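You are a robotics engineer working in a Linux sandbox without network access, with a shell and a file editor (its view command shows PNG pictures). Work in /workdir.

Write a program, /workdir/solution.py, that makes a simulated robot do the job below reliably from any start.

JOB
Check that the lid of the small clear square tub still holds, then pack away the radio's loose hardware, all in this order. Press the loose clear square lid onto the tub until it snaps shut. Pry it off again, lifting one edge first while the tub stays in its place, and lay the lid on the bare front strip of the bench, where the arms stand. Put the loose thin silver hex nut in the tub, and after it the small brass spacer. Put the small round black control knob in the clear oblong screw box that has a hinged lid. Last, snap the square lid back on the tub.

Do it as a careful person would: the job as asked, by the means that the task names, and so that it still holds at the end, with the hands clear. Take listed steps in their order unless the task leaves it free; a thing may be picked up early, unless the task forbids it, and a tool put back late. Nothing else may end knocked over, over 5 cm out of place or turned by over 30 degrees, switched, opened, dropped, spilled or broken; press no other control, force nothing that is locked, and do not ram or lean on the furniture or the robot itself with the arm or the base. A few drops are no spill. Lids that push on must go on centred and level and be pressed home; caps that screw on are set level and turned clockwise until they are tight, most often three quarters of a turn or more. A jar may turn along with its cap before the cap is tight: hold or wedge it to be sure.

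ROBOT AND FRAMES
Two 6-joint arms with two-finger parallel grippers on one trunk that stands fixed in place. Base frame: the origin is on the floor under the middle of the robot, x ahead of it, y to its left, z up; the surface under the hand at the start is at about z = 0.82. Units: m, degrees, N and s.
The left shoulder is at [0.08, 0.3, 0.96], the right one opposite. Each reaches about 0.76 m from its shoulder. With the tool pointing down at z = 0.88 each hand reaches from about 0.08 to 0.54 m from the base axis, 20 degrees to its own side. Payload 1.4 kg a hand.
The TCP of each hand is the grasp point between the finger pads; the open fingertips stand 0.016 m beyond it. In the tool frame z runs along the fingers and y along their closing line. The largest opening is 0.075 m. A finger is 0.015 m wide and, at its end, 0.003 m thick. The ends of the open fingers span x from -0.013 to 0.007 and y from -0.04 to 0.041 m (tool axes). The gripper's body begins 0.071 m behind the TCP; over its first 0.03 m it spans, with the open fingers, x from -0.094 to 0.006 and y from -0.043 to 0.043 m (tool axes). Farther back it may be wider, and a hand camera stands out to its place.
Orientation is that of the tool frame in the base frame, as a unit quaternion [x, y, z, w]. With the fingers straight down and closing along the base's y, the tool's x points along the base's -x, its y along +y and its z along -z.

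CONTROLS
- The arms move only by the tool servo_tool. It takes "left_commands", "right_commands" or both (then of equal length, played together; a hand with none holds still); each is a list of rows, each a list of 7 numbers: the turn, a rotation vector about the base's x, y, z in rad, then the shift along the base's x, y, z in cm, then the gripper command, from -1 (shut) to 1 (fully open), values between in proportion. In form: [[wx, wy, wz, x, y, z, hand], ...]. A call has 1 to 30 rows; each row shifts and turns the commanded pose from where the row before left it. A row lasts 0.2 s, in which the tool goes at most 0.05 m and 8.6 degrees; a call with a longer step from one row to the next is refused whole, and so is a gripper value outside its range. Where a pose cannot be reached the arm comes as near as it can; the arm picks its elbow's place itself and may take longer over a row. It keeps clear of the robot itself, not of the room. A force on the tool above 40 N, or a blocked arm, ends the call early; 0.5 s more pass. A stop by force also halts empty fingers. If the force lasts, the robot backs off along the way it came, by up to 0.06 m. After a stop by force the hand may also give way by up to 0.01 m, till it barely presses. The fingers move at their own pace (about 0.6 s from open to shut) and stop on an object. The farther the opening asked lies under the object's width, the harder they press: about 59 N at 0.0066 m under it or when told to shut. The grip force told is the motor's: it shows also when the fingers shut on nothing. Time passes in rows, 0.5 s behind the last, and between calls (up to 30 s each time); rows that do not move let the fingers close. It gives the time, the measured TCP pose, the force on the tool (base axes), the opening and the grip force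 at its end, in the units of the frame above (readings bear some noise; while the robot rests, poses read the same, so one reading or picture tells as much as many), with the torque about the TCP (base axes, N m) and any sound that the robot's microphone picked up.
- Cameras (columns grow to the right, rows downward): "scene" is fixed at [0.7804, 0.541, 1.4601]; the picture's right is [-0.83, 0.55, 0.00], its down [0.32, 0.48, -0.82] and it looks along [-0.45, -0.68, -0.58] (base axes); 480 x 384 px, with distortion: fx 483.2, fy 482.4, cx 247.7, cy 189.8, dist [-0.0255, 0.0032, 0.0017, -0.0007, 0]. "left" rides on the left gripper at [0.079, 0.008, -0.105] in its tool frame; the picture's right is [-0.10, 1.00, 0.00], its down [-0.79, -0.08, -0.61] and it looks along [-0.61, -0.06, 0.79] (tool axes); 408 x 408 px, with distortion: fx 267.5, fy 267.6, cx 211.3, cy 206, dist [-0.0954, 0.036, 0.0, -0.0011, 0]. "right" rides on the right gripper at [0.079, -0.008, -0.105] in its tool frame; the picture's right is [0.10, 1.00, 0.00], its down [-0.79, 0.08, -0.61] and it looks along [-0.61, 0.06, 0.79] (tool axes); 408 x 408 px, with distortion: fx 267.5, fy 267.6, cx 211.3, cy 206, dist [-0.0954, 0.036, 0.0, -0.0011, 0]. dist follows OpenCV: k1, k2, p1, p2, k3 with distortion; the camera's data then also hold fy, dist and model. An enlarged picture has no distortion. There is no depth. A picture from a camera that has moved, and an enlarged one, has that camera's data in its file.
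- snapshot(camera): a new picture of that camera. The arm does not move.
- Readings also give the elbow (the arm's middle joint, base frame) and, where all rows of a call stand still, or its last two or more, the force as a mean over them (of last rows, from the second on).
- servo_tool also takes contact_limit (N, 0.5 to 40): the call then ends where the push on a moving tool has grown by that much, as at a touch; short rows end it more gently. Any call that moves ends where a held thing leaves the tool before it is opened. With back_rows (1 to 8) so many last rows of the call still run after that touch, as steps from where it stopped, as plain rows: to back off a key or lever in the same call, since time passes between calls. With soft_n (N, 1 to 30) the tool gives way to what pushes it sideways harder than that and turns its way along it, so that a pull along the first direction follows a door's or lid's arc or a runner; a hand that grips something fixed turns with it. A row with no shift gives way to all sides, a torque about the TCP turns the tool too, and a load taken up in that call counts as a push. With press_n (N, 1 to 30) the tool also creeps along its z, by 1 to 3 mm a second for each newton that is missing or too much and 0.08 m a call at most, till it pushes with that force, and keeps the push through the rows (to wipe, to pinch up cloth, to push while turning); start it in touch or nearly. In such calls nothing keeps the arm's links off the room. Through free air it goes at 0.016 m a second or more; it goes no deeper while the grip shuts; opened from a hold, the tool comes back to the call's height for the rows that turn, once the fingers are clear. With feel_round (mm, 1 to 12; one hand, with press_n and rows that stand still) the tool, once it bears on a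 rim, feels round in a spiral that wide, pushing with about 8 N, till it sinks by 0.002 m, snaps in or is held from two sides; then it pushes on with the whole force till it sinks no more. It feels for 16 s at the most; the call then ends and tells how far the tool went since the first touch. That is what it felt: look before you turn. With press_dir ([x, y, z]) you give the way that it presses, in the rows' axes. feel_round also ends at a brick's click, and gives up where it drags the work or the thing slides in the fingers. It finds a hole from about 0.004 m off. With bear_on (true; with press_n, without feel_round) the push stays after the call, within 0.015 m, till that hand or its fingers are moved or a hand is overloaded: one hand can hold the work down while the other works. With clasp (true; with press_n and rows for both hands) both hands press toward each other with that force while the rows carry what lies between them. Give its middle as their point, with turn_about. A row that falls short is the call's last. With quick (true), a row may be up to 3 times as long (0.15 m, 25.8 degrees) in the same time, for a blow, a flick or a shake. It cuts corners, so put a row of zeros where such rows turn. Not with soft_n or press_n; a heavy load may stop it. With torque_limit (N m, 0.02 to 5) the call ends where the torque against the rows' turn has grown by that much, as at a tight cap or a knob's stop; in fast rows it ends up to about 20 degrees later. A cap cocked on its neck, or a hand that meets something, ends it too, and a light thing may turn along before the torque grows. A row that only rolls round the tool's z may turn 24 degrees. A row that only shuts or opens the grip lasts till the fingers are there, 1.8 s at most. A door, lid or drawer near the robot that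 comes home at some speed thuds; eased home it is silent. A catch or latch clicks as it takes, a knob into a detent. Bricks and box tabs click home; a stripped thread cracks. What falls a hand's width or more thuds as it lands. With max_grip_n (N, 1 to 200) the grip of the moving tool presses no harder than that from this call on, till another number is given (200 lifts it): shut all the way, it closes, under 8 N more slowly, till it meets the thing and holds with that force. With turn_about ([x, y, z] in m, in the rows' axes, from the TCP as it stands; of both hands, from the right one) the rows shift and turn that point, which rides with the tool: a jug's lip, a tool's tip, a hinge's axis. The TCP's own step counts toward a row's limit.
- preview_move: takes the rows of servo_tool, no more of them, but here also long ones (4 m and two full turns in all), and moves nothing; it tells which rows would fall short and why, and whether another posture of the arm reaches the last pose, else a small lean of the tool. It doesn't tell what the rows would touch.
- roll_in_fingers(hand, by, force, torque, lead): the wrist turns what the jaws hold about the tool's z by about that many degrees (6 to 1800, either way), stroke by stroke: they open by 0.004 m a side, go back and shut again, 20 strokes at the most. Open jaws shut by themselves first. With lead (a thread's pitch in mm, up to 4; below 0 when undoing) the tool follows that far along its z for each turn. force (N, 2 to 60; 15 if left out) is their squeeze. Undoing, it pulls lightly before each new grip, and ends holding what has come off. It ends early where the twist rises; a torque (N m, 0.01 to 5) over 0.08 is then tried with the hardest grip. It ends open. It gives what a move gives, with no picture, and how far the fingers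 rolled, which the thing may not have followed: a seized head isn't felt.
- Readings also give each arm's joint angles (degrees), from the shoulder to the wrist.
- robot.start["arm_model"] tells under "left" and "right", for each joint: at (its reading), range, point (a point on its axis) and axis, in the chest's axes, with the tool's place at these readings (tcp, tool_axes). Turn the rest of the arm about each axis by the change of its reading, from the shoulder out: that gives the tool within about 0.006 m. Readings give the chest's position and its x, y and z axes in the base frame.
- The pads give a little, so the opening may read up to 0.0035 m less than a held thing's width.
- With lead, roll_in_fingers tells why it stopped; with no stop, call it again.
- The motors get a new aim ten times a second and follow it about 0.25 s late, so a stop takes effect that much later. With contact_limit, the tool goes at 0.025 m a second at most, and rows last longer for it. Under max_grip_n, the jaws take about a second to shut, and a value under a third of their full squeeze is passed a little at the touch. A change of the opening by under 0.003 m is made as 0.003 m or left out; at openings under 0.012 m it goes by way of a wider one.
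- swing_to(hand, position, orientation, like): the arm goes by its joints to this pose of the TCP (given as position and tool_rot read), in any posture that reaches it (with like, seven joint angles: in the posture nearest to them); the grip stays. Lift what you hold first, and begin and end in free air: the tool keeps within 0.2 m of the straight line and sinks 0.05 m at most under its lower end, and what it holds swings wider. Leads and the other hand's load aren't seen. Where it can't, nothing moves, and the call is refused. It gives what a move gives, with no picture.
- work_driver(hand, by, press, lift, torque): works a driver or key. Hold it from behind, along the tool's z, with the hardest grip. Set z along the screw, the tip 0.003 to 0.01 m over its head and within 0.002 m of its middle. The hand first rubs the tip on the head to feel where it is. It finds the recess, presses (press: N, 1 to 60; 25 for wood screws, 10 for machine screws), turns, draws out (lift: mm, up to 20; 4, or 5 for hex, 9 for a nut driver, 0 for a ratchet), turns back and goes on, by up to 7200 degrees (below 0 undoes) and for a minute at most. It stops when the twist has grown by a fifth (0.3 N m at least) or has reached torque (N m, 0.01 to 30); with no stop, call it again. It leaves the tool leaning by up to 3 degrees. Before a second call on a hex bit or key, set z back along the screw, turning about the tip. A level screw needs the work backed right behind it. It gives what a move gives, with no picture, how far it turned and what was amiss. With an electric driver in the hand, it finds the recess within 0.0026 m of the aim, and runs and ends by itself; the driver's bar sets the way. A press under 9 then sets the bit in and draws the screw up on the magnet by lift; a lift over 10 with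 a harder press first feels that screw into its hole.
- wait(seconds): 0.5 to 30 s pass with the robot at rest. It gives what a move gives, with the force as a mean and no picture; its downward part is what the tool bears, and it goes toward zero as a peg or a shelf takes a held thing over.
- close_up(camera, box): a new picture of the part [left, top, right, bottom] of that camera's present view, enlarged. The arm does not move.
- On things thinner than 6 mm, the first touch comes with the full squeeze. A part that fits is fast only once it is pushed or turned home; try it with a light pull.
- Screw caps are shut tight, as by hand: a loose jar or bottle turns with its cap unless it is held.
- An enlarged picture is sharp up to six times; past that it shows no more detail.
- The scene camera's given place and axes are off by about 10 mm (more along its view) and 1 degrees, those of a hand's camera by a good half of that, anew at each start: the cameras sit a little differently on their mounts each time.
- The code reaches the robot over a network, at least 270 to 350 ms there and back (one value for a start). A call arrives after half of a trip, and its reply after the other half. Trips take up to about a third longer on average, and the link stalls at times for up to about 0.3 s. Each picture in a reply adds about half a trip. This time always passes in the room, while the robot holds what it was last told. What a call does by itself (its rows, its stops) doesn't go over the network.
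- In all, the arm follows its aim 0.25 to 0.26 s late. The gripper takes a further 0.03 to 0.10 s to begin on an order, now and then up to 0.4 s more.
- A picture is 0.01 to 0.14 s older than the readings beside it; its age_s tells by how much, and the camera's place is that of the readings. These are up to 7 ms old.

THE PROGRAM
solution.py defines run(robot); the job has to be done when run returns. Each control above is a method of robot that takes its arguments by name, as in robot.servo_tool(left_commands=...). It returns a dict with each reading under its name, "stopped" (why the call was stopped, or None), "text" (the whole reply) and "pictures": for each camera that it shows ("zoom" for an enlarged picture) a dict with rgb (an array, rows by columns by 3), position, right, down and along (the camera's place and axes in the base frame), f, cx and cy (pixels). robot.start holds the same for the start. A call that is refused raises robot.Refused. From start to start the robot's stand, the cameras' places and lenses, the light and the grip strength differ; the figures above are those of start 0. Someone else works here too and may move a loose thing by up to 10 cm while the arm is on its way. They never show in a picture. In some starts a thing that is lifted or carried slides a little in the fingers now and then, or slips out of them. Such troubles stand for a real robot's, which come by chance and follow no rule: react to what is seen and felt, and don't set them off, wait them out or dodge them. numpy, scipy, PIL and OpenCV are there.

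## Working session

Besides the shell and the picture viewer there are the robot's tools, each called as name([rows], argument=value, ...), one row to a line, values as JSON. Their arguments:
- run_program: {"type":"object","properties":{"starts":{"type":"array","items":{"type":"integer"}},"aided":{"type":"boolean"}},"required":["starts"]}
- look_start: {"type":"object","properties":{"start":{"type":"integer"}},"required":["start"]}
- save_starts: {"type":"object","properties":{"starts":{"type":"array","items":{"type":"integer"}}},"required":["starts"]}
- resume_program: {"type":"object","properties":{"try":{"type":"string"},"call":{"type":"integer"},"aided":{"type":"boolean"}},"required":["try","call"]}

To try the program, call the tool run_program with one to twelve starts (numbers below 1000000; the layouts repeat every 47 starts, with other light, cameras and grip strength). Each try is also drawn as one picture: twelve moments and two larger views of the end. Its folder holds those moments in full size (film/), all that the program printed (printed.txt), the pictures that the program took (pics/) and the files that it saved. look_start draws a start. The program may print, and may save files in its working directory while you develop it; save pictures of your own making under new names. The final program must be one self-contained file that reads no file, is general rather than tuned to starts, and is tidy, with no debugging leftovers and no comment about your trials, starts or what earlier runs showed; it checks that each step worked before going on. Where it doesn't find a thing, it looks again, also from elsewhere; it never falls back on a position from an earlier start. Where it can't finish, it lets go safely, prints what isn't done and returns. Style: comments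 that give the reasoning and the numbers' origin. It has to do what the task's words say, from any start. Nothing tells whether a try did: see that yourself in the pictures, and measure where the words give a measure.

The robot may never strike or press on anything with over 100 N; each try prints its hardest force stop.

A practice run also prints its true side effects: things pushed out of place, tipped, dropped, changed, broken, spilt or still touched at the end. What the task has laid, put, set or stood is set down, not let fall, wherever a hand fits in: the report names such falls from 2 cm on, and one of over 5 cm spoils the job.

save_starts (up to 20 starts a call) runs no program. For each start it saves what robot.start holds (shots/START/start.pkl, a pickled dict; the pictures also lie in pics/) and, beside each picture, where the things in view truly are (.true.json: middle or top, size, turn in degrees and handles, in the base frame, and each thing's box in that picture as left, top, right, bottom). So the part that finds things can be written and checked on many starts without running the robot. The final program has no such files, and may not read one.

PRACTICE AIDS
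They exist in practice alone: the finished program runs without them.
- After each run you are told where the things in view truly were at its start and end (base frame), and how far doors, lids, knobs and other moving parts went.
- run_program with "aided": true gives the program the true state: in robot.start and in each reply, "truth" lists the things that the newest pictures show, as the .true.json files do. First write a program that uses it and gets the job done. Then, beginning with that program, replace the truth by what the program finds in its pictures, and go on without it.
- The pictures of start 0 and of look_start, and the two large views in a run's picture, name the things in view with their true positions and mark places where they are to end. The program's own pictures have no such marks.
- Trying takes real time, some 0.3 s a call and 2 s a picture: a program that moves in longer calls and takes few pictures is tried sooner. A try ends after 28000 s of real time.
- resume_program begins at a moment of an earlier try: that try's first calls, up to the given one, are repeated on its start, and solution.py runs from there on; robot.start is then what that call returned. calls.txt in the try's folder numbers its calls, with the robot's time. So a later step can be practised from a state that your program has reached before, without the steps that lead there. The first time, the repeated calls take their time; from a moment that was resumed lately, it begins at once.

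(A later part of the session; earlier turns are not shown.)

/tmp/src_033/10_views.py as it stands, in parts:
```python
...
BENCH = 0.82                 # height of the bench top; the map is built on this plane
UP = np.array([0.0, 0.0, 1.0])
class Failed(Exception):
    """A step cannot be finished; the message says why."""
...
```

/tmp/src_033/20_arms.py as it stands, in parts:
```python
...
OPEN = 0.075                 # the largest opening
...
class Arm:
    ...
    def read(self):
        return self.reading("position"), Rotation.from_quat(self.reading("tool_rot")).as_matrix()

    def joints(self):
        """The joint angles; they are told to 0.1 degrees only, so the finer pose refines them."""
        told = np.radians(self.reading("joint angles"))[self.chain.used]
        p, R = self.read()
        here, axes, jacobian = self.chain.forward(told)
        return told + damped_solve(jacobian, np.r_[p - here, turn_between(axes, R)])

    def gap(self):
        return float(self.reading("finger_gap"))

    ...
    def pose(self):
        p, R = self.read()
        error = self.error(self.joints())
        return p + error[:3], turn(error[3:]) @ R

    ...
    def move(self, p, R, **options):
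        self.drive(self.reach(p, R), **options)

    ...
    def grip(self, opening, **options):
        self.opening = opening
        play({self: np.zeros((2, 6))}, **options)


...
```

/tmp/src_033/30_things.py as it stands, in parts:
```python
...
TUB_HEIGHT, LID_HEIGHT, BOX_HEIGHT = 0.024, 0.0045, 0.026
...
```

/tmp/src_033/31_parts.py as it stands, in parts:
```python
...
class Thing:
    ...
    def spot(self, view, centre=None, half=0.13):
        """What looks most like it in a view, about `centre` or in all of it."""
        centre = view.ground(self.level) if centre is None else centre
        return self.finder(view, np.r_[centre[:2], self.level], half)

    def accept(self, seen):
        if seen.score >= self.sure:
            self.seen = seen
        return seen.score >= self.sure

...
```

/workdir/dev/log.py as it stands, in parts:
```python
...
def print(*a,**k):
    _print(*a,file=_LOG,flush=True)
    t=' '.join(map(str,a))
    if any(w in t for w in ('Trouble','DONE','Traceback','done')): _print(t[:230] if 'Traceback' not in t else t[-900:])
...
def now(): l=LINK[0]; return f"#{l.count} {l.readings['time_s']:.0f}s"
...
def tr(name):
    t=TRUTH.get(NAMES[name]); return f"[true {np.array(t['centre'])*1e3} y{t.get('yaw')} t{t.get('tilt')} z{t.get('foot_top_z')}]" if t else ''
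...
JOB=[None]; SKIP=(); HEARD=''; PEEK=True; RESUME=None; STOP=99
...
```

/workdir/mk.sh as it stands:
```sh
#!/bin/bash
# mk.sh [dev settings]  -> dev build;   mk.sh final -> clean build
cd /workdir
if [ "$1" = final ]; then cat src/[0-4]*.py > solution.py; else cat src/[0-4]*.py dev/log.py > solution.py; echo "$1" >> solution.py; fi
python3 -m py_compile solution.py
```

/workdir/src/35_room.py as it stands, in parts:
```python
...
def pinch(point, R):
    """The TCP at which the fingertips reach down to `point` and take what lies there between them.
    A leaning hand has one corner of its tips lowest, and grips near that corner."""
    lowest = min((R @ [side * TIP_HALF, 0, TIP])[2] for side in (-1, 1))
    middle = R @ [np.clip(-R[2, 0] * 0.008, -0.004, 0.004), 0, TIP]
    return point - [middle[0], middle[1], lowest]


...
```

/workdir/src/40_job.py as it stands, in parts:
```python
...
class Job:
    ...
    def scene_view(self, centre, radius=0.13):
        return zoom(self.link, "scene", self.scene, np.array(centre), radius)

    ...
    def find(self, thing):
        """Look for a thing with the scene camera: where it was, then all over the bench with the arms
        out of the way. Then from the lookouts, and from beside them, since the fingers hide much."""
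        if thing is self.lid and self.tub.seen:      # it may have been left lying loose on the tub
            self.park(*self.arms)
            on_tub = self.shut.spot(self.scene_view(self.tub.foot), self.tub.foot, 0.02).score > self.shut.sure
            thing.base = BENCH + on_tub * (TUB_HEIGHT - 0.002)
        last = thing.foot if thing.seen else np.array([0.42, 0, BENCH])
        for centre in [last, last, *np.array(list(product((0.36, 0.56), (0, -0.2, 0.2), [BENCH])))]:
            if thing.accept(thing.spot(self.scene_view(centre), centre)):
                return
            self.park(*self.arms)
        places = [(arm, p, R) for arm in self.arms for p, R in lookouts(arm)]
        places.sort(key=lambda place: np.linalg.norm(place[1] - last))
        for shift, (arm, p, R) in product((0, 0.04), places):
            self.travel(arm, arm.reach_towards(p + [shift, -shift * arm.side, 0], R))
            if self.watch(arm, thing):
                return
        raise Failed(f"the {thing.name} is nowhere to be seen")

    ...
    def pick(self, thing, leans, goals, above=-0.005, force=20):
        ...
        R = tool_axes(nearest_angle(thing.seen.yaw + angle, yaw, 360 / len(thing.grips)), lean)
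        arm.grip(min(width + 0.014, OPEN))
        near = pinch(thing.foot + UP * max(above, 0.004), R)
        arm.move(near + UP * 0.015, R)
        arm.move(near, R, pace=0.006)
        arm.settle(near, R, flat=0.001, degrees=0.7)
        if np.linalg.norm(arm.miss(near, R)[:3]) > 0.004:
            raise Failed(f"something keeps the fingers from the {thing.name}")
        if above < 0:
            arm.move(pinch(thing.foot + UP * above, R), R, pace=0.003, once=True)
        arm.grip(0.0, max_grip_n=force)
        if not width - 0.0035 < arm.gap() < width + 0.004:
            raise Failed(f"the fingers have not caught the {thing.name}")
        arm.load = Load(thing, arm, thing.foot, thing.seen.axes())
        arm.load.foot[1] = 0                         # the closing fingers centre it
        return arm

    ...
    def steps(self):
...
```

run_program(starts=[13,20,21,22,23,29], aided=true)

```text
start 13: the program ran to its end; ended at 437 s after 229 calls; force stops 0; side effects: none; picture: runs/036_start13/film.png
truly, at the start (base frame, m): clear nut tub middle [0.47, -0.04, 0.832], turned -90.0 degrees; brass spacer middle [0.515, 0.08, 0.823], turned -90.0 degrees; spare control knob middle [0.59, 0.14, 0.827], turned -90.0 degrees; clear screw box middle [0.773, -0.014, 0.834], turned -72.0 degrees; clear tub lid middle [0.4, 0.08, 0.822], turned -90.0 degrees; cell tester middle [0.649, 0.32, 0.833], turned -90.0 degrees; blue cell tray middle [0.605, 0.46, 0.827], turned -90.0 degrees; battery pack middle [0.655, -0.207, 0.829], turned -89.0 degrees; back cover middle [0.66, -0.216, 0.824], turned -89.0 degrees; blue AA cell middle [0.605, 0.49, 0.829], turned 0.0 degrees; green AA cell middle [0.605, 0.51, 0.829], turned -2.0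 degrees; precision screwdriver middle [0.735, -0.316, 0.825], turned -131.0 degrees; small hex driver middle [0.743, -0.372, 0.826], turned -154.0 degrees; green filter board middle [0.65, -0.53, 0.826], turned -82.0 degrees; open radio middle [0.66, -0.044, 0.845], turned -90.0 degrees; silicone work mat middle [0.718, -0.108, 0.822], turned -87.0 degrees
truly, at the end (base frame, m): clear nut tub middle [0.469, -0.036, 0.832], turned -92.0 degrees; thin hex nut middle [0.478, -0.042, 0.822], turned -123.0 degrees; brass spacer middle [0.464, -0.034, 0.824], turned -92.0 degrees; spare control knob middle [0.782, 0.016, 0.832], turned 18.0 degrees; clear screw box middle [0.773, -0.014, 0.834], turned -72.0 degrees; clear tub lid middle [0.469, -0.036, 0.843], turned -92.0 degrees; battery pack middle [0.655, -0.207, 0.829], turned -89.0 degrees; back cover middle [0.66, -0.216, 0.824], turned -89.0 degrees; green filter board middle [0.65, -0.53, 0.826], turned -82.0 degrees; steel dish middle [0.6, -0.635, 0.834], turned -90.0 degrees
truly, parts that move: tester's sliding jaw slides from 0 (shut) to 6 (open) mm: -0 at the start, -0 to -0 on the way, -0 at the end; clear screw box lid turns from 0 (shut) to 175 (open) degrees: 95 at the start, 95 to 95 on the way, 95 at the end
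#229 436s ALL DONE real 751

start 20: the program ran to its end; ended at 439 s after 250 calls; force stops 0; side effects: none; picture: runs/036_start20/film.png
truly, at the start (base frame, m): clear nut tub middle [0.37, -0.09, 0.832], turned -90.0 degrees; thin hex nut middle [0.395, -0.27, 0.821], turned -90.0 degrees; brass spacer middle [0.415, 0.03, 0.823], turned -90.0 degrees; spare control knob middle [0.49, 0.09, 0.827], turned -90.0 degrees; clear screw box middle [0.673, -0.064, 0.834], turned -72.0 degrees; black AA cell middle [0.505, 0.36, 0.829], turned 2.0 degrees; tester's sliding jaw middle [0.534, 0.236, 0.842], slid to -0.0 (shut 0.0, open 0.006); blue cell tray middle [0.505, 0.41, 0.827], turned -90.0 degrees; cell tester middle [0.549, 0.27, 0.833], turned -90.0 degrees; red AA cell middle [0.505, 0.42, 0.829], turned 2.0 degrees; battery pack middle [0.555, -0.257, 0.829], turned -89.0 degrees; back cover middle [0.56, -0.266, 0.824], turned -89.0 degrees; blue AA cell middle [0.505, 0.44, 0.829], turned 0.0 degrees; green AA cell middle [0.505, 0.46, 0.829], turned -2.0 degrees; precision screwdriver middle [0.635, -0.366, 0.825], turned -131.0 degrees; open radio middle [0.56, -0.094, 0.845], turned -90.0 degrees
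truly, at the end (base frame, m): clear nut tub middle [0.372, -0.097, 0.832], turned -92.0 degrees; thin hex nut middle [0.362, -0.098, 0.822], turned -121.0 degrees; brass spacer middle [0.388, -0.108, 0.824], turned -95.0 degrees; spare control knob middle [0.695, -0.087, 0.832], turned 118.0 degrees; clear screw box middle [0.673, -0.063, 0.834], turned -72.0 degrees; tester's sliding jaw middle [0.534, 0.236, 0.842], slid to -0.0 (shut 0.0, open 0.006); clear tub lid middle [0.372, -0.097, 0.843], turned 178.0 degrees; battery pack middle [0.555, -0.257, 0.829], turned -89.0 degrees; back cover middle [0.56, -0.266, 0.824], turned -89.0 degrees; cell tester middle [0.549, 0.27, 0.833], turned -90.0 degrees; precision screwdriver middle [0.635, -0.366, 0.825], turned -131.0 degrees; small hex driver middle [0.643, -0.422, 0.826], turned -154.0 degrees; green filter board middle [0.55, -0.58, 0.826], turned -82.0 degrees; open radio middle [0.56, -0.094, 0.845], turned -90.0 degrees; steel dish middle [0.5, -0.685, 0.834], turned -90.0 degrees; silver hex key middle [0.653, -0.207, 0.822], turned 71.0 degrees
truly, parts that move: tester's sliding jaw slides from 0 (shut) to 6 (open) mm: -0 at the start, -0 to -0 on the way, -0 at the end; scale's tare key slides from 0 (shut) to 2 (open) mm: -0 at the start, -0 to -0 on the way, -0 at the end; clear screw box lid turns from 0 (shut) to 175 (open) degrees: 95 at the start, 95 to 95 on the way, 95 at the end
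#250 439s ALL DONE real 756

start 21: the program ran to its end; ended at 434 s after 235 calls; force stops 0; side effects: none; picture: runs/036_start21/film.png
truly, at the start (base frame, m): clear nut tub middle [0.42, -0.09, 0.832], turned -90.0 degrees; thin hex nut middle [0.445, -0.27, 0.821], turned -90.0 degrees; brass spacer middle [0.465, 0.03, 0.823], turned -90.0 degrees; spare control knob middle [0.54, 0.09, 0.827], turned -90.0 degrees; clear screw box middle [0.723, -0.064, 0.834], turned -72.0 degrees; black AA cell middle [0.555, 0.36, 0.829], turned 2.0 degrees; blue cell tray middle [0.555, 0.41, 0.827], turned -90.0 degrees; tester's sliding jaw middle [0.584, 0.236, 0.842], slid to -0.0 (shut 0.0, open 0.006); cell tester middle [0.599, 0.27, 0.833], turned -90.0 degrees; battery pack middle [0.605, -0.257, 0.829], turned -89.0 degrees; back cover middle [0.61, -0.266, 0.824], turned -89.0 degrees; green AA cell middle [0.555, 0.46, 0.829], turned -2.0 degrees; clear tub lid middle [0.35, 0.03, 0.822], turned -90.0 degrees; precision screwdriver middle [0.685, -0.366, 0.825], turned -131.0 degrees; open radio middle [0.61, -0.094, 0.845], turned -90.0 degrees; silicone work mat middle [0.668, -0.158, 0.822], turned -87.0 degrees
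truly, at the end (base frame, m): clear nut tub middle [0.423, -0.097, 0.832], turned -91.0 degrees; thin hex nut middle [0.409, -0.1, 0.822], turned -121.0 degrees; brass spacer middle [0.428, -0.095, 0.824], turned -88.0 degrees; spare control knob middle [0.741, -0.081, 0.83], turned -38.0 degrees; clear screw box middle [0.723, -0.064, 0.834], turned -72.0 degrees; clear tub lid middle [0.423, -0.097, 0.843], turned -1.0 degrees; tester's sliding jaw middle [0.584, 0.236, 0.842], slid to -0.0 (shut 0.0, open 0.006); battery pack middle [0.605, -0.257, 0.829], turned -89.0 degrees; cell tester middle [0.599, 0.27, 0.833], turned -90.0 degrees; back cover middle [0.61, -0.266, 0.824], turned -89.0 degrees; green filter board middle [0.6, -0.58, 0.826], turned -82.0 degrees; precision screwdriver middle [0.685, -0.366, 0.825], turned -131.0 degrees; small hex driver middle [0.693, -0.422, 0.826], turned -154.0 degrees; open radio middle [0.61, -0.094, 0.845], turned -90.0 degrees; steel dish middle [0.55, -0.685, 0.834], turned -90.0 degrees; silicone work mat middle [0.668, -0.158, 0.822], turned -87.0 degrees
truly, parts that move: tester's sliding jaw slides from 0 (shut) to 6 (open) mm: -0 at the start, -0 to -0 on the way, -0 at the end; clear screw box lid turns from 0 (shut) to 175 (open) degrees: 95 at the start, 95 to 95 on the way, 95 at the end
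#235 434s ALL DONE real 713

start 22: the program ran to its end; ended at 451 s after 245 calls; force stops 0; side effects: none; picture: runs/036_start22/film.png
truly, at the start (base frame, m): clear nut tub middle [0.42, 0.01, 0.832], turned -90.0 degrees; thin hex nut middle [0.445, -0.17, 0.821], turned -90.0 degrees; brass spacer middle [0.465, 0.13, 0.823], turned -90.0 degrees; spare control knob middle [0.54, 0.19, 0.827], turned -90.0 degrees; clear screw box middle [0.723, 0.036, 0.834], turned -72.0 degrees; clear tub lid middle [0.35, 0.13, 0.822], turned -90.0 degrees; tester's sliding jaw middle [0.584, 0.336, 0.842], slid to -0.0 (shut 0.0, open 0.006); cell tester middle [0.599, 0.37, 0.833], turned -90.0 degrees; black AA cell middle [0.555, 0.46, 0.829], turned 2.0 degrees; purple AA cell middle [0.555, 0.48, 0.829], turned 0.0 degrees; back cover middle [0.61, -0.166, 0.824], turned -89.0 degrees; battery pack middle [0.605, -0.157, 0.829], turned -89.0 degrees; orange AA cell middle [0.555, 0.5, 0.829], turned -2.0 degrees; blue cell tray middle [0.555, 0.51, 0.827], turned -90.0 degrees; green filter board middle [0.6, -0.48, 0.826], turned -82.0 degrees; red AA cell middle [0.555, 0.52, 0.829], turned 2.0 degrees
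truly, at the end (base frame, m): clear nut tub middle [0.423, 0.01, 0.832], turned -93.0 degrees; thin hex nut middle [0.415, 0.006, 0.822], turned -121.0 degrees; brass spacer middle [0.429, 0.023, 0.824], turned -99.0 degrees; spare control knob middle [0.729, 0.046, 0.83], turned -115.0 degrees; clear screw box middle [0.723, 0.036, 0.834], turned -72.0 degrees; black AA cell middle [0.555, 0.46, 0.829], turned 2.0 degrees; tester's sliding jaw middle [0.584, 0.336, 0.842], slid to -0.0 (shut 0.0, open 0.006); purple AA cell middle [0.555, 0.48, 0.829], turned 0.0 degrees; orange AA cell middle [0.555, 0.5, 0.829], turned -2.0 degrees; blue cell tray middle [0.555, 0.51, 0.827], turned -90.0 degrees; cell tester middle [0.599, 0.37, 0.833], turned -90.0 degrees; red AA cell middle [0.555, 0.52, 0.829], turned 2.0 degrees; blue AA cell middle [0.555, 0.54, 0.829], turned 0.0 degrees; green AA cell middle [0.555, 0.56, 0.829], turned -2.0 degrees; green filter board middle [0.6, -0.48, 0.826], turned -82.0 degrees; steel dish middle [0.55, -0.585, 0.834], turned -90.0 degrees
truly, parts that move: tester's sliding jaw slides from 0 (shut) to 6 (open) mm: -0 at the start, -0 to -0 on the way, -0 at the end; clear screw box lid turns from 0 (shut) to 175 (open) degrees: 95 at the start, 95 to 95 on the way, 95 at the end
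#245 451s ALL DONE real 757

start 23: the program ran to its end; ended at 499 s after 267 calls; force stops 0; side effects: none; picture: runs/036_start23/film.png
truly, at the start (base frame, m): clear nut tub middle [0.47, -0.04, 0.832], turned -90.0 degrees; thin hex nut middle [0.495, -0.22, 0.821], turned -90.0 degrees; brass spacer middle [0.515, 0.08, 0.823], turned -90.0 degrees; spare control knob middle [0.59, 0.14, 0.827], turned -90.0 degrees; clear screw box middle [0.773, -0.014, 0.834], turned -72.0 degrees; clear tub lid middle [0.4, 0.08, 0.822], turned -90.0 degrees; black AA cell middle [0.605, 0.41, 0.829], turned 2.0 degrees; tester's sliding jaw middle [0.634, 0.286, 0.842], slid to -0.0 (shut 0.0, open 0.006); purple AA cell middle [0.605, 0.43, 0.829], turned 0.0 degrees; cell tester middle [0.649, 0.32, 0.833], turned -90.0 degrees; orange AA cell middle [0.605, 0.45, 0.829], turned -2.0 degrees; blue cell tray middle [0.605, 0.46, 0.827], turned -90.0 degrees; red AA cell middle [0.605, 0.47, 0.829], turned 2.0 degrees; battery pack middle [0.655, -0.207, 0.829], turned -89.0 degrees; back cover middle [0.66, -0.216, 0.824], turned -89.0 degrees; blue AA cell middle [0.605, 0.49, 0.829], turned 0.0 degrees
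truly, at the end (base frame, m): clear nut tub middle [0.471, -0.042, 0.832], turned -91.0 degrees; thin hex nut middle [0.481, -0.045, 0.822], turned -119.0 degrees; brass spacer middle [0.467, -0.039, 0.825], turned -92.0 degrees; spare control knob middle [0.774, 0.014, 0.83], turned -105.0 degrees; clear screw box middle [0.773, -0.014, 0.834], turned -72.0 degrees; black AA cell middle [0.605, 0.41, 0.829], turned 2.0 degrees; purple AA cell middle [0.605, 0.43, 0.829], turned 0.0 degrees; orange AA cell middle [0.605, 0.45, 0.829], turned -2.0 degrees; blue cell tray middle [0.605, 0.46, 0.827], turned -90.0 degrees; red AA cell middle [0.605, 0.47, 0.829], turned 2.0 degrees; blue AA cell middle [0.605, 0.49, 0.829], turned 0.0 degrees; green AA cell middle [0.605, 0.51, 0.829], turned -2.0 degrees; tester's sliding jaw middle [0.634, 0.286, 0.842], slid to -0.0 (shut 0.0, open 0.006); clear tub lid middle [0.471, -0.042, 0.843], turned 179.0 degrees; cell tester middle [0.649, 0.32, 0.833], turned -90.0 degrees; battery pack middle [0.655, -0.207, 0.829], turned -89.0 degrees
truly, parts that move: tester's sliding jaw slides from 0 (shut) to 6 (open) mm: -0 at the start, -0 to -0 on the way, -0 at the end; clear screw box lid turns from 0 (shut) to 175 (open) degrees: 95 at the start, 94.9 to 95 on the way, 94.9 at the end
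#267 499s ALL DONE real 794

start 29: the program ran to its end; ended at 466 s after 250 calls; force stops 0; side effects: none; picture: runs/036_start29/film.png
truly, at the start (base frame, m): clear nut tub middle [0.42, -0.04, 0.832], turned -90.0 degrees; thin hex nut middle [0.445, -0.22, 0.821], turned -90.0 degrees; brass spacer middle [0.465, 0.08, 0.823], turned -90.0 degrees; spare control knob middle [0.54, 0.14, 0.827], turned -90.0 degrees; clear screw box middle [0.723, -0.014, 0.834], turned -72.0 degrees; tester's sliding jaw middle [0.584, 0.286, 0.842], slid to -0.0 (shut 0.0, open 0.006); cell tester middle [0.599, 0.32, 0.833], turned -90.0 degrees; blue cell tray middle [0.555, 0.46, 0.827], turned -90.0 degrees; clear tub lid middle [0.35, 0.08, 0.822], turned -90.0 degrees; battery pack middle [0.605, -0.207, 0.829], turned -89.0 degrees; back cover middle [0.61, -0.216, 0.824], turned -89.0 degrees; red AA cell middle [0.555, 0.47, 0.829], turned 2.0 degrees; precision screwdriver middle [0.685, -0.316, 0.825], turned -131.0 degrees; small hex driver middle [0.693, -0.372, 0.826], turned -154.0 degrees; green filter board middle [0.6, -0.53, 0.826], turned -82.0 degrees; open radio middle [0.61, -0.044, 0.845], turned -90.0 degrees
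truly, at the end (base frame, m): clear nut tub middle [0.42, -0.041, 0.832], turned -93.0 degrees; thin hex nut middle [0.408, -0.045, 0.822], turned -123.0 degrees; brass spacer middle [0.42, -0.035, 0.824], turned 176.0 degrees; spare control knob middle [0.746, -0.035, 0.831], turned 163.0 degrees; clear screw box middle [0.723, -0.013, 0.834], turned -72.0 degrees; tester's sliding jaw middle [0.584, 0.286, 0.842], slid to -0.0 (shut 0.0, open 0.006); cell tester middle [0.599, 0.32, 0.833], turned -90.0 degrees; clear tub lid middle [0.42, -0.041, 0.843], turned -92.0 degrees; battery pack middle [0.605, -0.207, 0.829], turned -89.0 degrees; back cover middle [0.61, -0.216, 0.824], turned -89.0 degrees; green filter board middle [0.6, -0.53, 0.826], turned -82.0 degrees; steel dish middle [0.55, -0.635, 0.834], turned -90.0 degrees; small hex driver middle [0.693, -0.372, 0.826], turned -154.0 degrees; precision screwdriver middle [0.685, -0.316, 0.825], turned -131.0 degrees
truly, parts that move: tester's sliding jaw slides from 0 (shut) to 6 (open) mm: -0 at the start, -0 to -0 on the way, -0 at the end; clear screw box lid turns from 0 (shut) to 175 (open) degrees: 95 at the start, 95 to 95 on the way, 95 at the end
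#250 466s ALL DONE real 764
```

```bash
cd /workdir && for s in 13 20 21 22 23 29; do echo "== $s"; grep -E "rescale|NOT LOCATED|LID FIT|STOPPED|sink|release knob|drop plan.*\[ ?[-0-9. ]*\] \(|HEARD|swing|FIND|text:" runs/036_start$s/log.txt | grep -v "drop plan.* \[ 2\.  0\. 13\.\]" | cut -c1-170 | awk '{ if ($0 ~ /HEARD|FIND|swing/) printf "%s; ", $1 $3 $4 $5; else print "\n" $0 }' | grep -v '^$'; echo; done
```

```text
== 13
   rescale 0.9822 12
#65HEARDsnap; #102HEARDpop; #102swing18; #116FINDlid; 
   #180 346s drop plan left [-0.6 -0.  11.9] ('fall 37', array([766. ,  13.6, 864. ]), array([21.2, 77.6, 30. ,  3. , 91.9, 41.8]))
#182FINDscrewbox; 
   #187 367s sink [ 4.2 -0.5 -1.7] [-0.1 -0.8  0.1] q [21.2 79.8 26.4  3.6 92.1 41.6] slack [-0.2 -0.6  3.2  0.1 -0.5 -0.1]
   #188 367s release knob est [770.3  13.2 862.4] [true [758.   5. 865.] y-89.0 t50 z[0.851, 0.879]]
   text: left hand out of reach, approached as far as the arm can: row 1 (row 1: the arm is stretched; short by 0.0 m and 3.0 degrees)
#218HEARDsnap; 

== 20
   rescale 0.9969 12
#75HEARDsnap; #110HEARDpop; #110swing18; #124FINDlid; 
   #192 349s drop plan left [ 0.8  0.  11.8] ('fall 17', array([662.7, -53.8, 848.4]), array([30.3, 68.9, 41.1, 13.7, 92. , -0.8]))
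#194FINDscrewbox; 
   #200 370s sink [0.7 0.5 0.9] [-0.2 -0.1  0.4] q [30.2 68.8 41.3 13.4 92.3 -0.4] slack [-0.1  1.1 -0.6  0.7  0.1 -0.1]
   #201 370s release knob est [663.4 -53.3 849.3] [true [666. -49. 853.] y-118.0 t33 z[0.843, 0.864]]
#239HEARDsnap; 

== 21
   rescale 1.0003 12
#68HEARDsnap; #101HEARDpop; #101swing18; #115FINDlid; 
   #188 351s drop plan right [ 5.9  0.  15.1] ('fall 15', array([730. , -82.7, 845.4]), array([ 16.9,  67. ,  42. ,  14.9,  70.9, -45.9]))
#190FINDscrewbox; 
   #195 372s sink [-0.4 -1.  -1.8] [-0.1  0.2 -0.1] q [ 16.8  67.   42.3  14.9  71.  -46. ] slack [ 0.   1.2 -0.6  0.7  0.2 -0.3]
   #196 372s release knob est [729.5 -83.8 843.6] [true [729. -75. 848.] y-29.0 t26 z[0.837, 0.859]]
#224HEARDsnap; 

== 22
   rescale 1.0017 12
#77HEARDsnap; #113HEARDpop; #113swing18; #127FINDlid; 
   #189 359s drop plan left [ 2.8  0.  12.6] ('fall 15', array([717.3,  47.7, 846. ]), array([20.1, 68.3, 42. , 11.8, 86.9,  1.1]))
#191FINDscrewbox; 
   #196 379s sink [ 0.8  0.1 -0.2] [0.1 0.  0.1] q [20.1 68.7 41.1 12.3 87.1  1.1] slack [-0.1  0.5  0.3  0.1  0.1  0.3]
   #197 379s release knob est [718.1  47.8 845.7] [true [719.  50. 845.] y-114.0 t30 z[0.834, 0.855]]
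#234HEARDsnap; 

== 23
   rescale 0.9832 12
#78HEARDsnap; 
   #97 183s NOT LOCATED r [478.5 -94.3 894.2] h91 l47 tip59.1
#112HEARDpop; #112swing14; #126FINDlid; 
   #197 383s drop plan left [ 2.1 -0.  13.8] ('fall 38', array([762.8,   9.2, 866.8]), array([22.3, 77.4, 30. ,  3.9, 96.6, 41.2]))
#199FINDscrewbox; 
   #204 404s sink [-1.4 -0.1  0.1] [0.  0.5 0.2] q [22.4 77.1 30.1  4.6 96.8 41.4] slack [ 0.1  0.7 -0.5  0.7  0.1  0. ]
   #205 404s release knob est [761.4   9.2 866.8] [true [754.   6. 866.] y-89.0 t43 z[0.853, 0.88]]
#256HEARDsnap; 

== 29
   rescale 1.0076 12
#71HEARDsnap; #105HEARDpop; #105swing18; #119FINDlid; 
   #193 370s drop plan left [ 0.4 -0.  13.6] ('fall 19', array([709.7,  -0.2, 848.5]), array([25.1, 70.6, 37.8, 10.9, 90.5,  1. ]))
#195FINDscrewbox; 
   #200 392s sink [ 1.3 -0.9  2.9] [-0.1 -0.3  0.1] q [25.2 70.9 36.9 11.2 90.7  1. ] slack [ 0.2  0.3  0.5 -0.   0.1  0.2]
   #201 392s release knob est [711.1  -1.1 851.5] [true [715.   1. 854.] y-115.0 t34 z[0.843, 0.864]]
#239HEARDsnap; 
```

```bash
cd /workdir && grep -lE "left the|slipped" runs/*/printed.txt runs/*/log.txt 2>/dev/null | while read f; do echo "$f: $(grep -hE "Trouble.*(left the|slipped)" $f | head -2 | cut -c1-210)"; done; echo; grep -h "lid in hand moved" runs/03[0-6]*/log.txt runs/02[5-9]*/printed.txt runs/030*/printed.txt 2>/dev/null | sed 's/est.*//' | python3 -c "
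import sys,re
for l in sys.stdin:
    v=[float(x) for x in re.findall(r'-?\d+\.\d*',l.split('moved')[1])]
    if max(map(abs,v[:3]))>2 or max(map(abs,v[3:]))>3: print(l.strip())
"
```

```text
runs/019_start24/printed.txt: 
runs/030_start13/printed.txt: Trouble while trying to put the nut in the tub: stopped in row 7 (right hand): the held thing left the tool; the commanded pose is now the measured one.
runs/033_start15/printed.txt: Trouble while trying to put the nut in the tub: stopped in row 3 (right hand): the held thing left the tool; the commanded pose is now the measured one.
runs/033_start19/printed.txt: Trouble while trying to put the nut in the tub: stopped in row 8 (right hand): the held thing left the tool; the commanded pose is now the measured one.
runs/033_start15/log.txt: Trouble while trying to put the nut in the tub: stopped in row 3 (right hand): the held thing left the tool; the commanded pose is now the measured one.
runs/033_start19/log.txt: Trouble while trying to put the nut in the tub: stopped in row 8 (right hand): the held thing left the tool; the commanded pose is now the measured one.

#57 111s lid in hand moved [ 2.1  0.1 -2.3] [-0.5 -0.3 -0.3]
#95 157s lid in hand moved [ 0.2 -0.  -0.9] [ 0.3  3.7 -0. ]
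#59 114s lid in hand moved [ 1.6  0.2 -2.2] [-0.5 -0.5 -0.1]
#263 453s lid in hand moved [-3.3 -0.1 -1.1] [-0.1 -1.1  0.3]
```

```bash
cd /workdir && cp -r src /tmp/src_036 && python3 - <<'E'
open('dev/sub.py','w').write('''def sub(p,*pairs):
    s=open(p).read()
    for a,b in pairs:
        assert s.count(a)==1,(p,a,s.count(a))
        s=s.replace(a,b)
    open(p,'w').write(s)
''')
exec(open('dev/sub.py').read())
sub('src/40_job.py',
("""            on_tub = self.shut.spot(self.scene_view(self.tub.foot), self.tub.foot, 0.02).score > self.shut.sure
            thing.base = BENCH + on_tub * (TUB_HEIGHT - 0.002)
""","""            thing.base = BENCH + TUB_HEIGHT
            seen = thing.spot(self.scene_view(self.tub.foot), self.tub.foot, 0.03)
            if abs(seen.rise[2]) < 0.01 and thing.accept(seen):
                return
            thing.base = BENCH
"""),
("""        if above < 0:
            arm.move(pinch(thing.foot + UP * above, R), R, pace=0.003, once=True)
""","""        if above < 0:                                # a lid on the tub is taken over the rim, lest the tub come along
            arm.move(pinch(thing.foot + UP * above * (thing.base == BENCH), R), R, pace=0.003, once=True)
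"""))
E
cat > dev/slip.py <<'E'
# forced slips: {layout tub (x,y) in cm: [(step, thing, fraction of the travel)]}
STEP=[0]
_attempt=Job.attempt
def attempt(j,name,step):
    STEP[0]=[n for n,_ in j.steps()].index(name); return _attempt(j,name,step)
Job.attempt=attempt
PLAN=[None]
def due(arm,kind):
    if PLAN[0] is None and 'clear nut tub' in TRUTH: PLAN[0]=list(SLIPS.get(tuple(int(round(v*100/5)*5) for v in np.array(TRUTH['clear nut tub']['centre'][:2])-[.42,-.04]),[]))
    for e in PLAN[0] or []:
        if arm.load and e[:2]==(STEP[0],arm.load.thing.name) and isinstance(e[2],kind):
            PLAN[0].remove(e); return e[2]
def drop(arm):
    o=arm.opening; arm.grip(min(arm.gap()+.012,OPEN)); arm.grip(o)
    JOB[0].scene_view(arm.pose()[0]*[1,1,0]+[0,0,BENCH],.1)
    print('  ',now(),'FORCED SLIP',arm.load.thing.name,pose(arm),tr(arm.load.thing.name)); raise Failed('forced slip')
_go=Job.go
def go(j,arm,goal):
    f=due(arm,float)
    if f is None: return _go(j,arm,goal)
    _go(j,arm,arm.joints()+(goal-arm.joints())*f); drop(arm)
Job.go=go
_ml=Job.measure_lid
def ml(j,arm):
    if due(arm,str): drop(arm)
    return _ml(j,arm)
Job.measure_lid=ml
E
./mk.sh "$(cat dev/slip.py)
PEEK=False
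SLIPS={(-5,-5):[(1,'lid',1.0),(4,'spacer',.5),(5,'knob',.15),(6,'lid',.65)],
 (0,-5):[(2,'lid',.5),(3,'nut',.9),(5,'knob',.4),(6,'lid',.8)],
 (0,5):[(1,'lid','m'),(2,'lid',.15),(4,'spacer',.85),(6,'lid',.55)],
 (5,0):[(1,'lid',.3),(4,'spacer',1.0),(5,'knob',.7)]}"
```

```text
(no output)
```

run_program(starts=[25,26,27,28], aided=true)

```text
start 25: the program ran to its end; ended at 611 s after 358 calls; force stops 0; side effects: none; picture: runs/037_start25/film.png
truly, at the start (base frame, m): clear nut tub middle [0.37, -0.09, 0.832], turned -90.0 degrees; thin hex nut middle [0.395, -0.27, 0.821], turned -90.0 degrees; brass spacer middle [0.415, 0.03, 0.823], turned -90.0 degrees; spare control knob middle [0.49, 0.09, 0.827], turned -90.0 degrees; clear screw box middle [0.673, -0.064, 0.834], turned -72.0 degrees; black AA cell middle [0.505, 0.36, 0.829], turned 2.0 degrees; purple AA cell middle [0.505, 0.38, 0.829], turned 0.0 degrees; orange AA cell middle [0.505, 0.4, 0.829], turned -2.0 degrees; tester's sliding jaw middle [0.534, 0.236, 0.842], slid to -0.0 (shut 0.0, open 0.006); blue cell tray middle [0.505, 0.41, 0.827], turned -90.0 degrees; cell tester middle [0.549, 0.27, 0.833], turned -90.0 degrees; red AA cell middle [0.505, 0.42, 0.829], turned 2.0 degrees; battery pack middle [0.555, -0.257, 0.829], turned -89.0 degrees; back cover middle [0.56, -0.266, 0.824], turned -89.0 degrees; blue AA cell middle [0.505, 0.44, 0.829], turned 0.0 degrees; white battery wire middle [0.532, -0.184, 0.842]
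truly, at the end (base frame, m): clear nut tub middle [0.37, -0.09, 0.832], turned -90.0 degrees; thin hex nut middle [0.395, -0.27, 0.821], turned -90.0 degrees; brass spacer middle [0.415, 0.03, 0.823], turned -90.0 degrees; spare control knob middle [0.49, 0.09, 0.827], turned -90.0 degrees; clear screw box middle [0.673, -0.064, 0.834], turned -72.0 degrees; black AA cell middle [0.505, 0.36, 0.829], turned 2.0 degrees; purple AA cell middle [0.505, 0.38, 0.829], turned 0.0 degrees; orange AA cell middle [0.505, 0.4, 0.829], turned -2.0 degrees; red AA cell middle [0.505, 0.42, 0.829], turned 2.0 degrees; blue cell tray middle [0.505, 0.41, 0.827], turned -90.0 degrees; blue AA cell middle [0.505, 0.44, 0.829], turned 0.0 degrees; green AA cell middle [0.505, 0.46, 0.829], turned -2.0 degrees; tester's sliding jaw middle [0.534, 0.236, 0.842], slid to -0.0 (shut 0.0, open 0.006); cell tester middle [0.549, 0.27, 0.833], turned -90.0 degrees; clear tub lid middle [0.386, -0.089, 0.845], turned -90.0 degrees; battery pack middle [0.555, -0.257, 0.829], turned -89.0 degrees
truly, parts that move: tester's sliding jaw slides from 0 (shut) to 6 (open) mm: -0 at the start, -0 to -0 on the way, -0 at the end; clear screw box lid turns from 0 (shut) to 175 (open) degrees: 95 at the start, 95 to 95 on the way, 95 at the end; scale's tare key slides from 0 (shut) to 2 (open) mm: -0 at the start, -0 to -0 on the way, -0 at the end; scale's power key slides from 0 (shut) to 2 (open) mm: -0 at the start, -0 to -0 on the way, -0 at the end
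Trouble while trying to snap the lid on the tub: forced slip.
Trouble while trying to snap the lid on the tub: the lid is nowhere to be seen.
Trouble while trying to snap the lid on the tub: the lid is nowhere to be seen.
Trouble while trying to snap the lid on the tub: the lid is nowhere to be seen.
#358 611s NOT DONE real 957

start 26: the program ran to its end; ended at 661 s after 409 calls; force stops 0; side effects: none; picture: runs/037_start26/film.png
truly, at the start (base frame, m): clear nut tub middle [0.42, -0.09, 0.832], turned -90.0 degrees; thin hex nut middle [0.445, -0.27, 0.821], turned -90.0 degrees; brass spacer middle [0.465, 0.03, 0.823], turned -90.0 degrees; spare control knob middle [0.54, 0.09, 0.827], turned -90.0 degrees; clear screw box middle [0.723, -0.064, 0.834], turned -72.0 degrees; black AA cell middle [0.555, 0.36, 0.829], turned 2.0 degrees; blue cell tray middle [0.555, 0.41, 0.827], turned -90.0 degrees; tester's sliding jaw middle [0.584, 0.236, 0.842], slid to -0.0 (shut 0.0, open 0.006); cell tester middle [0.599, 0.27, 0.833], turned -90.0 degrees; battery pack middle [0.605, -0.257, 0.829], turned -89.0 degrees; back cover middle [0.61, -0.266, 0.824], turned -89.0 degrees; green AA cell middle [0.555, 0.46, 0.829], turned -2.0 degrees; clear tub lid middle [0.35, 0.03, 0.822], turned -90.0 degrees; precision screwdriver middle [0.685, -0.366, 0.825], turned -131.0 degrees; open radio middle [0.61, -0.094, 0.845], turned -90.0 degrees; small hex driver middle [0.693, -0.422, 0.826], turned -154.0 degrees
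truly, at the end (base frame, m): clear nut tub middle [0.423, -0.095, 0.832], turned -94.0 degrees; thin hex nut middle [0.445, -0.27, 0.821], turned -90.0 degrees; brass spacer middle [0.465, 0.03, 0.823], turned -90.0 degrees; spare control knob middle [0.54, 0.09, 0.827], turned -90.0 degrees; clear screw box middle [0.723, -0.064, 0.834], turned -72.0 degrees; clear tub lid middle [0.385, -0.151, 0.835], turned -180.0 degrees; black AA cell middle [0.555, 0.36, 0.829], turned 2.0 degrees; purple AA cell middle [0.555, 0.38, 0.829], turned 0.0 degrees; orange AA cell middle [0.555, 0.4, 0.829], turned -2.0 degrees; red AA cell middle [0.555, 0.42, 0.829], turned 2.0 degrees; blue cell tray middle [0.555, 0.41, 0.827], turned -90.0 degrees; tester's sliding jaw middle [0.584, 0.236, 0.842], slid to -0.0 (shut 0.0, open 0.006); cell tester middle [0.599, 0.27, 0.833], turned -90.0 degrees; battery pack middle [0.605, -0.257, 0.829], turned -89.0 degrees; back cover middle [0.61, -0.266, 0.824], turned -89.0 degrees; scale's tare key middle [0.654, 0.411, 0.84], slid to -0.0 (shut 0.0, open 0.002)
truly, parts that move: tester's sliding jaw slides from 0 (shut) to 6 (open) mm: -0 at the start, -0 to -0 on the way, -0 at the end; clear screw box lid turns from 0 (shut) to 175 (open) degrees: 95 at the start, 95 to 95 on the way, 95 at the end; scale's tare key slides from 0 (shut) to 2 (open) mm: -0 at the start, -0 to -0 on the way, -0 at the end
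Trouble while trying to pry the lid off and lay it on the front strip: forced slip.
Trouble while trying to pry the lid off and lay it on the front strip: the lid is nowhere to be seen.
Trouble while trying to pry the lid off and lay it on the front strip: the lid is nowhere to be seen.
Trouble while trying to pry the lid off and lay it on the front strip: the lid is nowhere to be seen.
#409 660s NOT DONE real 1070

start 27: the program ran to its end; ended at 861 s after 469 calls; force stops 0; side effects: none; picture: runs/037_start27/film.png
truly, at the start (base frame, m): clear nut tub middle [0.42, 0.01, 0.832], turned -90.0 degrees; thin hex nut middle [0.445, -0.17, 0.821], turned -90.0 degrees; brass spacer middle [0.465, 0.13, 0.823], turned -90.0 degrees; spare control knob middle [0.54, 0.19, 0.827], turned -90.0 degrees; clear screw box middle [0.723, 0.036, 0.834], turned -72.0 degrees; clear tub lid middle [0.35, 0.13, 0.822], turned -90.0 degrees; tester's sliding jaw middle [0.584, 0.336, 0.842], slid to -0.0 (shut 0.0, open 0.006); cell tester middle [0.599, 0.37, 0.833], turned -90.0 degrees; black AA cell middle [0.555, 0.46, 0.829], turned 2.0 degrees; purple AA cell middle [0.555, 0.48, 0.829], turned 0.0 degrees; orange AA cell middle [0.555, 0.5, 0.829], turned -2.0 degrees; battery pack middle [0.605, -0.157, 0.829], turned -89.0 degrees; back cover middle [0.61, -0.166, 0.824], turned -89.0 degrees; blue cell tray middle [0.555, 0.51, 0.827], turned -90.0 degrees; red AA cell middle [0.555, 0.52, 0.829], turned 2.0 degrees; green filter board middle [0.6, -0.48, 0.826], turned -82.0 degrees
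truly, at the end (base frame, m): clear nut tub middle [0.42, 0.011, 0.832], turned -93.0 degrees; thin hex nut middle [0.445, -0.17, 0.821], turned -90.0 degrees; brass spacer middle [0.465, 0.13, 0.823], turned -90.0 degrees; spare control knob middle [0.54, 0.19, 0.827], turned -90.0 degrees; clear screw box middle [0.723, 0.036, 0.834], turned -72.0 degrees; black AA cell middle [0.555, 0.46, 0.829], turned 2.0 degrees; purple AA cell middle [0.555, 0.48, 0.829], turned 0.0 degrees; tester's sliding jaw middle [0.584, 0.336, 0.842], slid to -0.0 (shut 0.0, open 0.006); orange AA cell middle [0.555, 0.5, 0.829], turned -2.0 degrees; blue cell tray middle [0.555, 0.51, 0.827], turned -90.0 degrees; red AA cell middle [0.555, 0.52, 0.829], turned 2.0 degrees; cell tester middle [0.599, 0.37, 0.833], turned -90.0 degrees; blue AA cell middle [0.555, 0.54, 0.829], turned 0.0 degrees; green AA cell middle [0.555, 0.56, 0.829], turned -2.0 degrees; green filter board middle [0.6, -0.48, 0.826], turned -82.0 degrees; steel dish middle [0.55, -0.585, 0.834], turned -90.0 degrees
truly, parts that move: tester's sliding jaw slides from 0 (shut) to 6 (open) mm: -0 at the start, -0 to -0 on the way, -0 at the end; clear screw box lid turns from 0 (shut) to 175 (open) degrees: 95 at the start, 95 to 95 on the way, 95 at the end
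Trouble while trying to snap the lid on the tub: forced slip.
Trouble while trying to pry the lid off and lay it on the front strip: forced slip.
Trouble while trying to pry the lid off and lay it on the front strip: the lid is nowhere to be seen.
Trouble while trying to pry the lid off and lay it on the front strip: the lid is nowhere to be seen.
Trouble while trying to pry the lid off and lay it on the front strip: the lid is nowhere to be seen.
#469 861s NOT DONE real 1202

start 28: the program ran to its end; ended at 470 s after 231 calls; force stops 0; side effects: none; picture: runs/037_start28/film.png
truly, at the start (base frame, m): clear nut tub middle [0.47, -0.04, 0.832], turned -90.0 degrees; thin hex nut middle [0.495, -0.22, 0.821], turned -90.0 degrees; brass spacer middle [0.515, 0.08, 0.823], turned -90.0 degrees; spare control knob middle [0.59, 0.14, 0.827], turned -90.0 degrees; clear screw box middle [0.773, -0.014, 0.834], turned -72.0 degrees; clear tub lid middle [0.4, 0.08, 0.822], turned -90.0 degrees; tester's sliding jaw middle [0.634, 0.286, 0.842], slid to -0.0 (shut 0.0, open 0.006); black AA cell middle [0.605, 0.41, 0.829], turned 2.0 degrees; purple AA cell middle [0.605, 0.43, 0.829], turned 0.0 degrees; cell tester middle [0.649, 0.32, 0.833], turned -90.0 degrees; orange AA cell middle [0.605, 0.45, 0.829], turned -2.0 degrees; blue cell tray middle [0.605, 0.46, 0.827], turned -90.0 degrees; red AA cell middle [0.605, 0.47, 0.829], turned 2.0 degrees; battery pack middle [0.655, -0.207, 0.829], turned -89.0 degrees; back cover middle [0.66, -0.216, 0.824], turned -89.0 degrees; blue AA cell middle [0.605, 0.49, 0.829], turned 0.0 degrees
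truly, at the end (base frame, m): clear nut tub middle [0.474, -0.046, 0.832], turned -93.0 degrees; thin hex nut middle [0.465, -0.048, 0.822], turned -120.0 degrees; brass spacer middle [0.475, -0.066, 0.824], turned 28.0 degrees; spare control knob middle [0.759, 0.044, 0.828], turned -60.0 degrees; clear screw box middle [0.773, -0.014, 0.834], turned -72.0 degrees; clear tub lid middle [0.383, -0.166, 0.822], turned -95.0 degrees; black AA cell middle [0.605, 0.41, 0.829], turned 2.0 degrees; purple AA cell middle [0.605, 0.43, 0.829], turned 0.0 degrees; orange AA cell middle [0.605, 0.45, 0.829], turned -2.0 degrees; blue cell tray middle [0.605, 0.46, 0.827], turned -90.0 degrees; red AA cell middle [0.605, 0.47, 0.829], turned 2.0 degrees; blue AA cell middle [0.605, 0.49, 0.829], turned 0.0 degrees; tester's sliding jaw middle [0.634, 0.286, 0.842], slid to -0.0 (shut 0.0, open 0.006); green AA cell middle [0.605, 0.51, 0.829], turned -2.0 degrees; cell tester middle [0.649, 0.32, 0.833], turned -90.0 degrees; battery pack middle [0.655, -0.207, 0.829], turned -89.0 degrees
truly, parts that move: tester's sliding jaw slides from 0 (shut) to 6 (open) mm: -0 at the start, -0 to -0 on the way, -0 at the end; clear screw box lid turns from 0 (shut) to 175 (open) degrees: 95 at the start, 95 to 95 on the way, 95 at the end
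Trouble while trying to snap the lid on the tub: forced slip.
Trouble while trying to put the spacer in the tub: forced slip.
Trouble while trying to put the knob in the screw box: forced slip.
Trouble while trying to put the knob in the screw box: no hand can take the knob and bring it to its place.
Trouble while trying to put the knob in the screw box: no hand can take the knob and bring it to its place.
Trouble while trying to put the knob in the screw box: no hand can take the knob and bring it to its place.
#231 470s NOT DONE real 808
```

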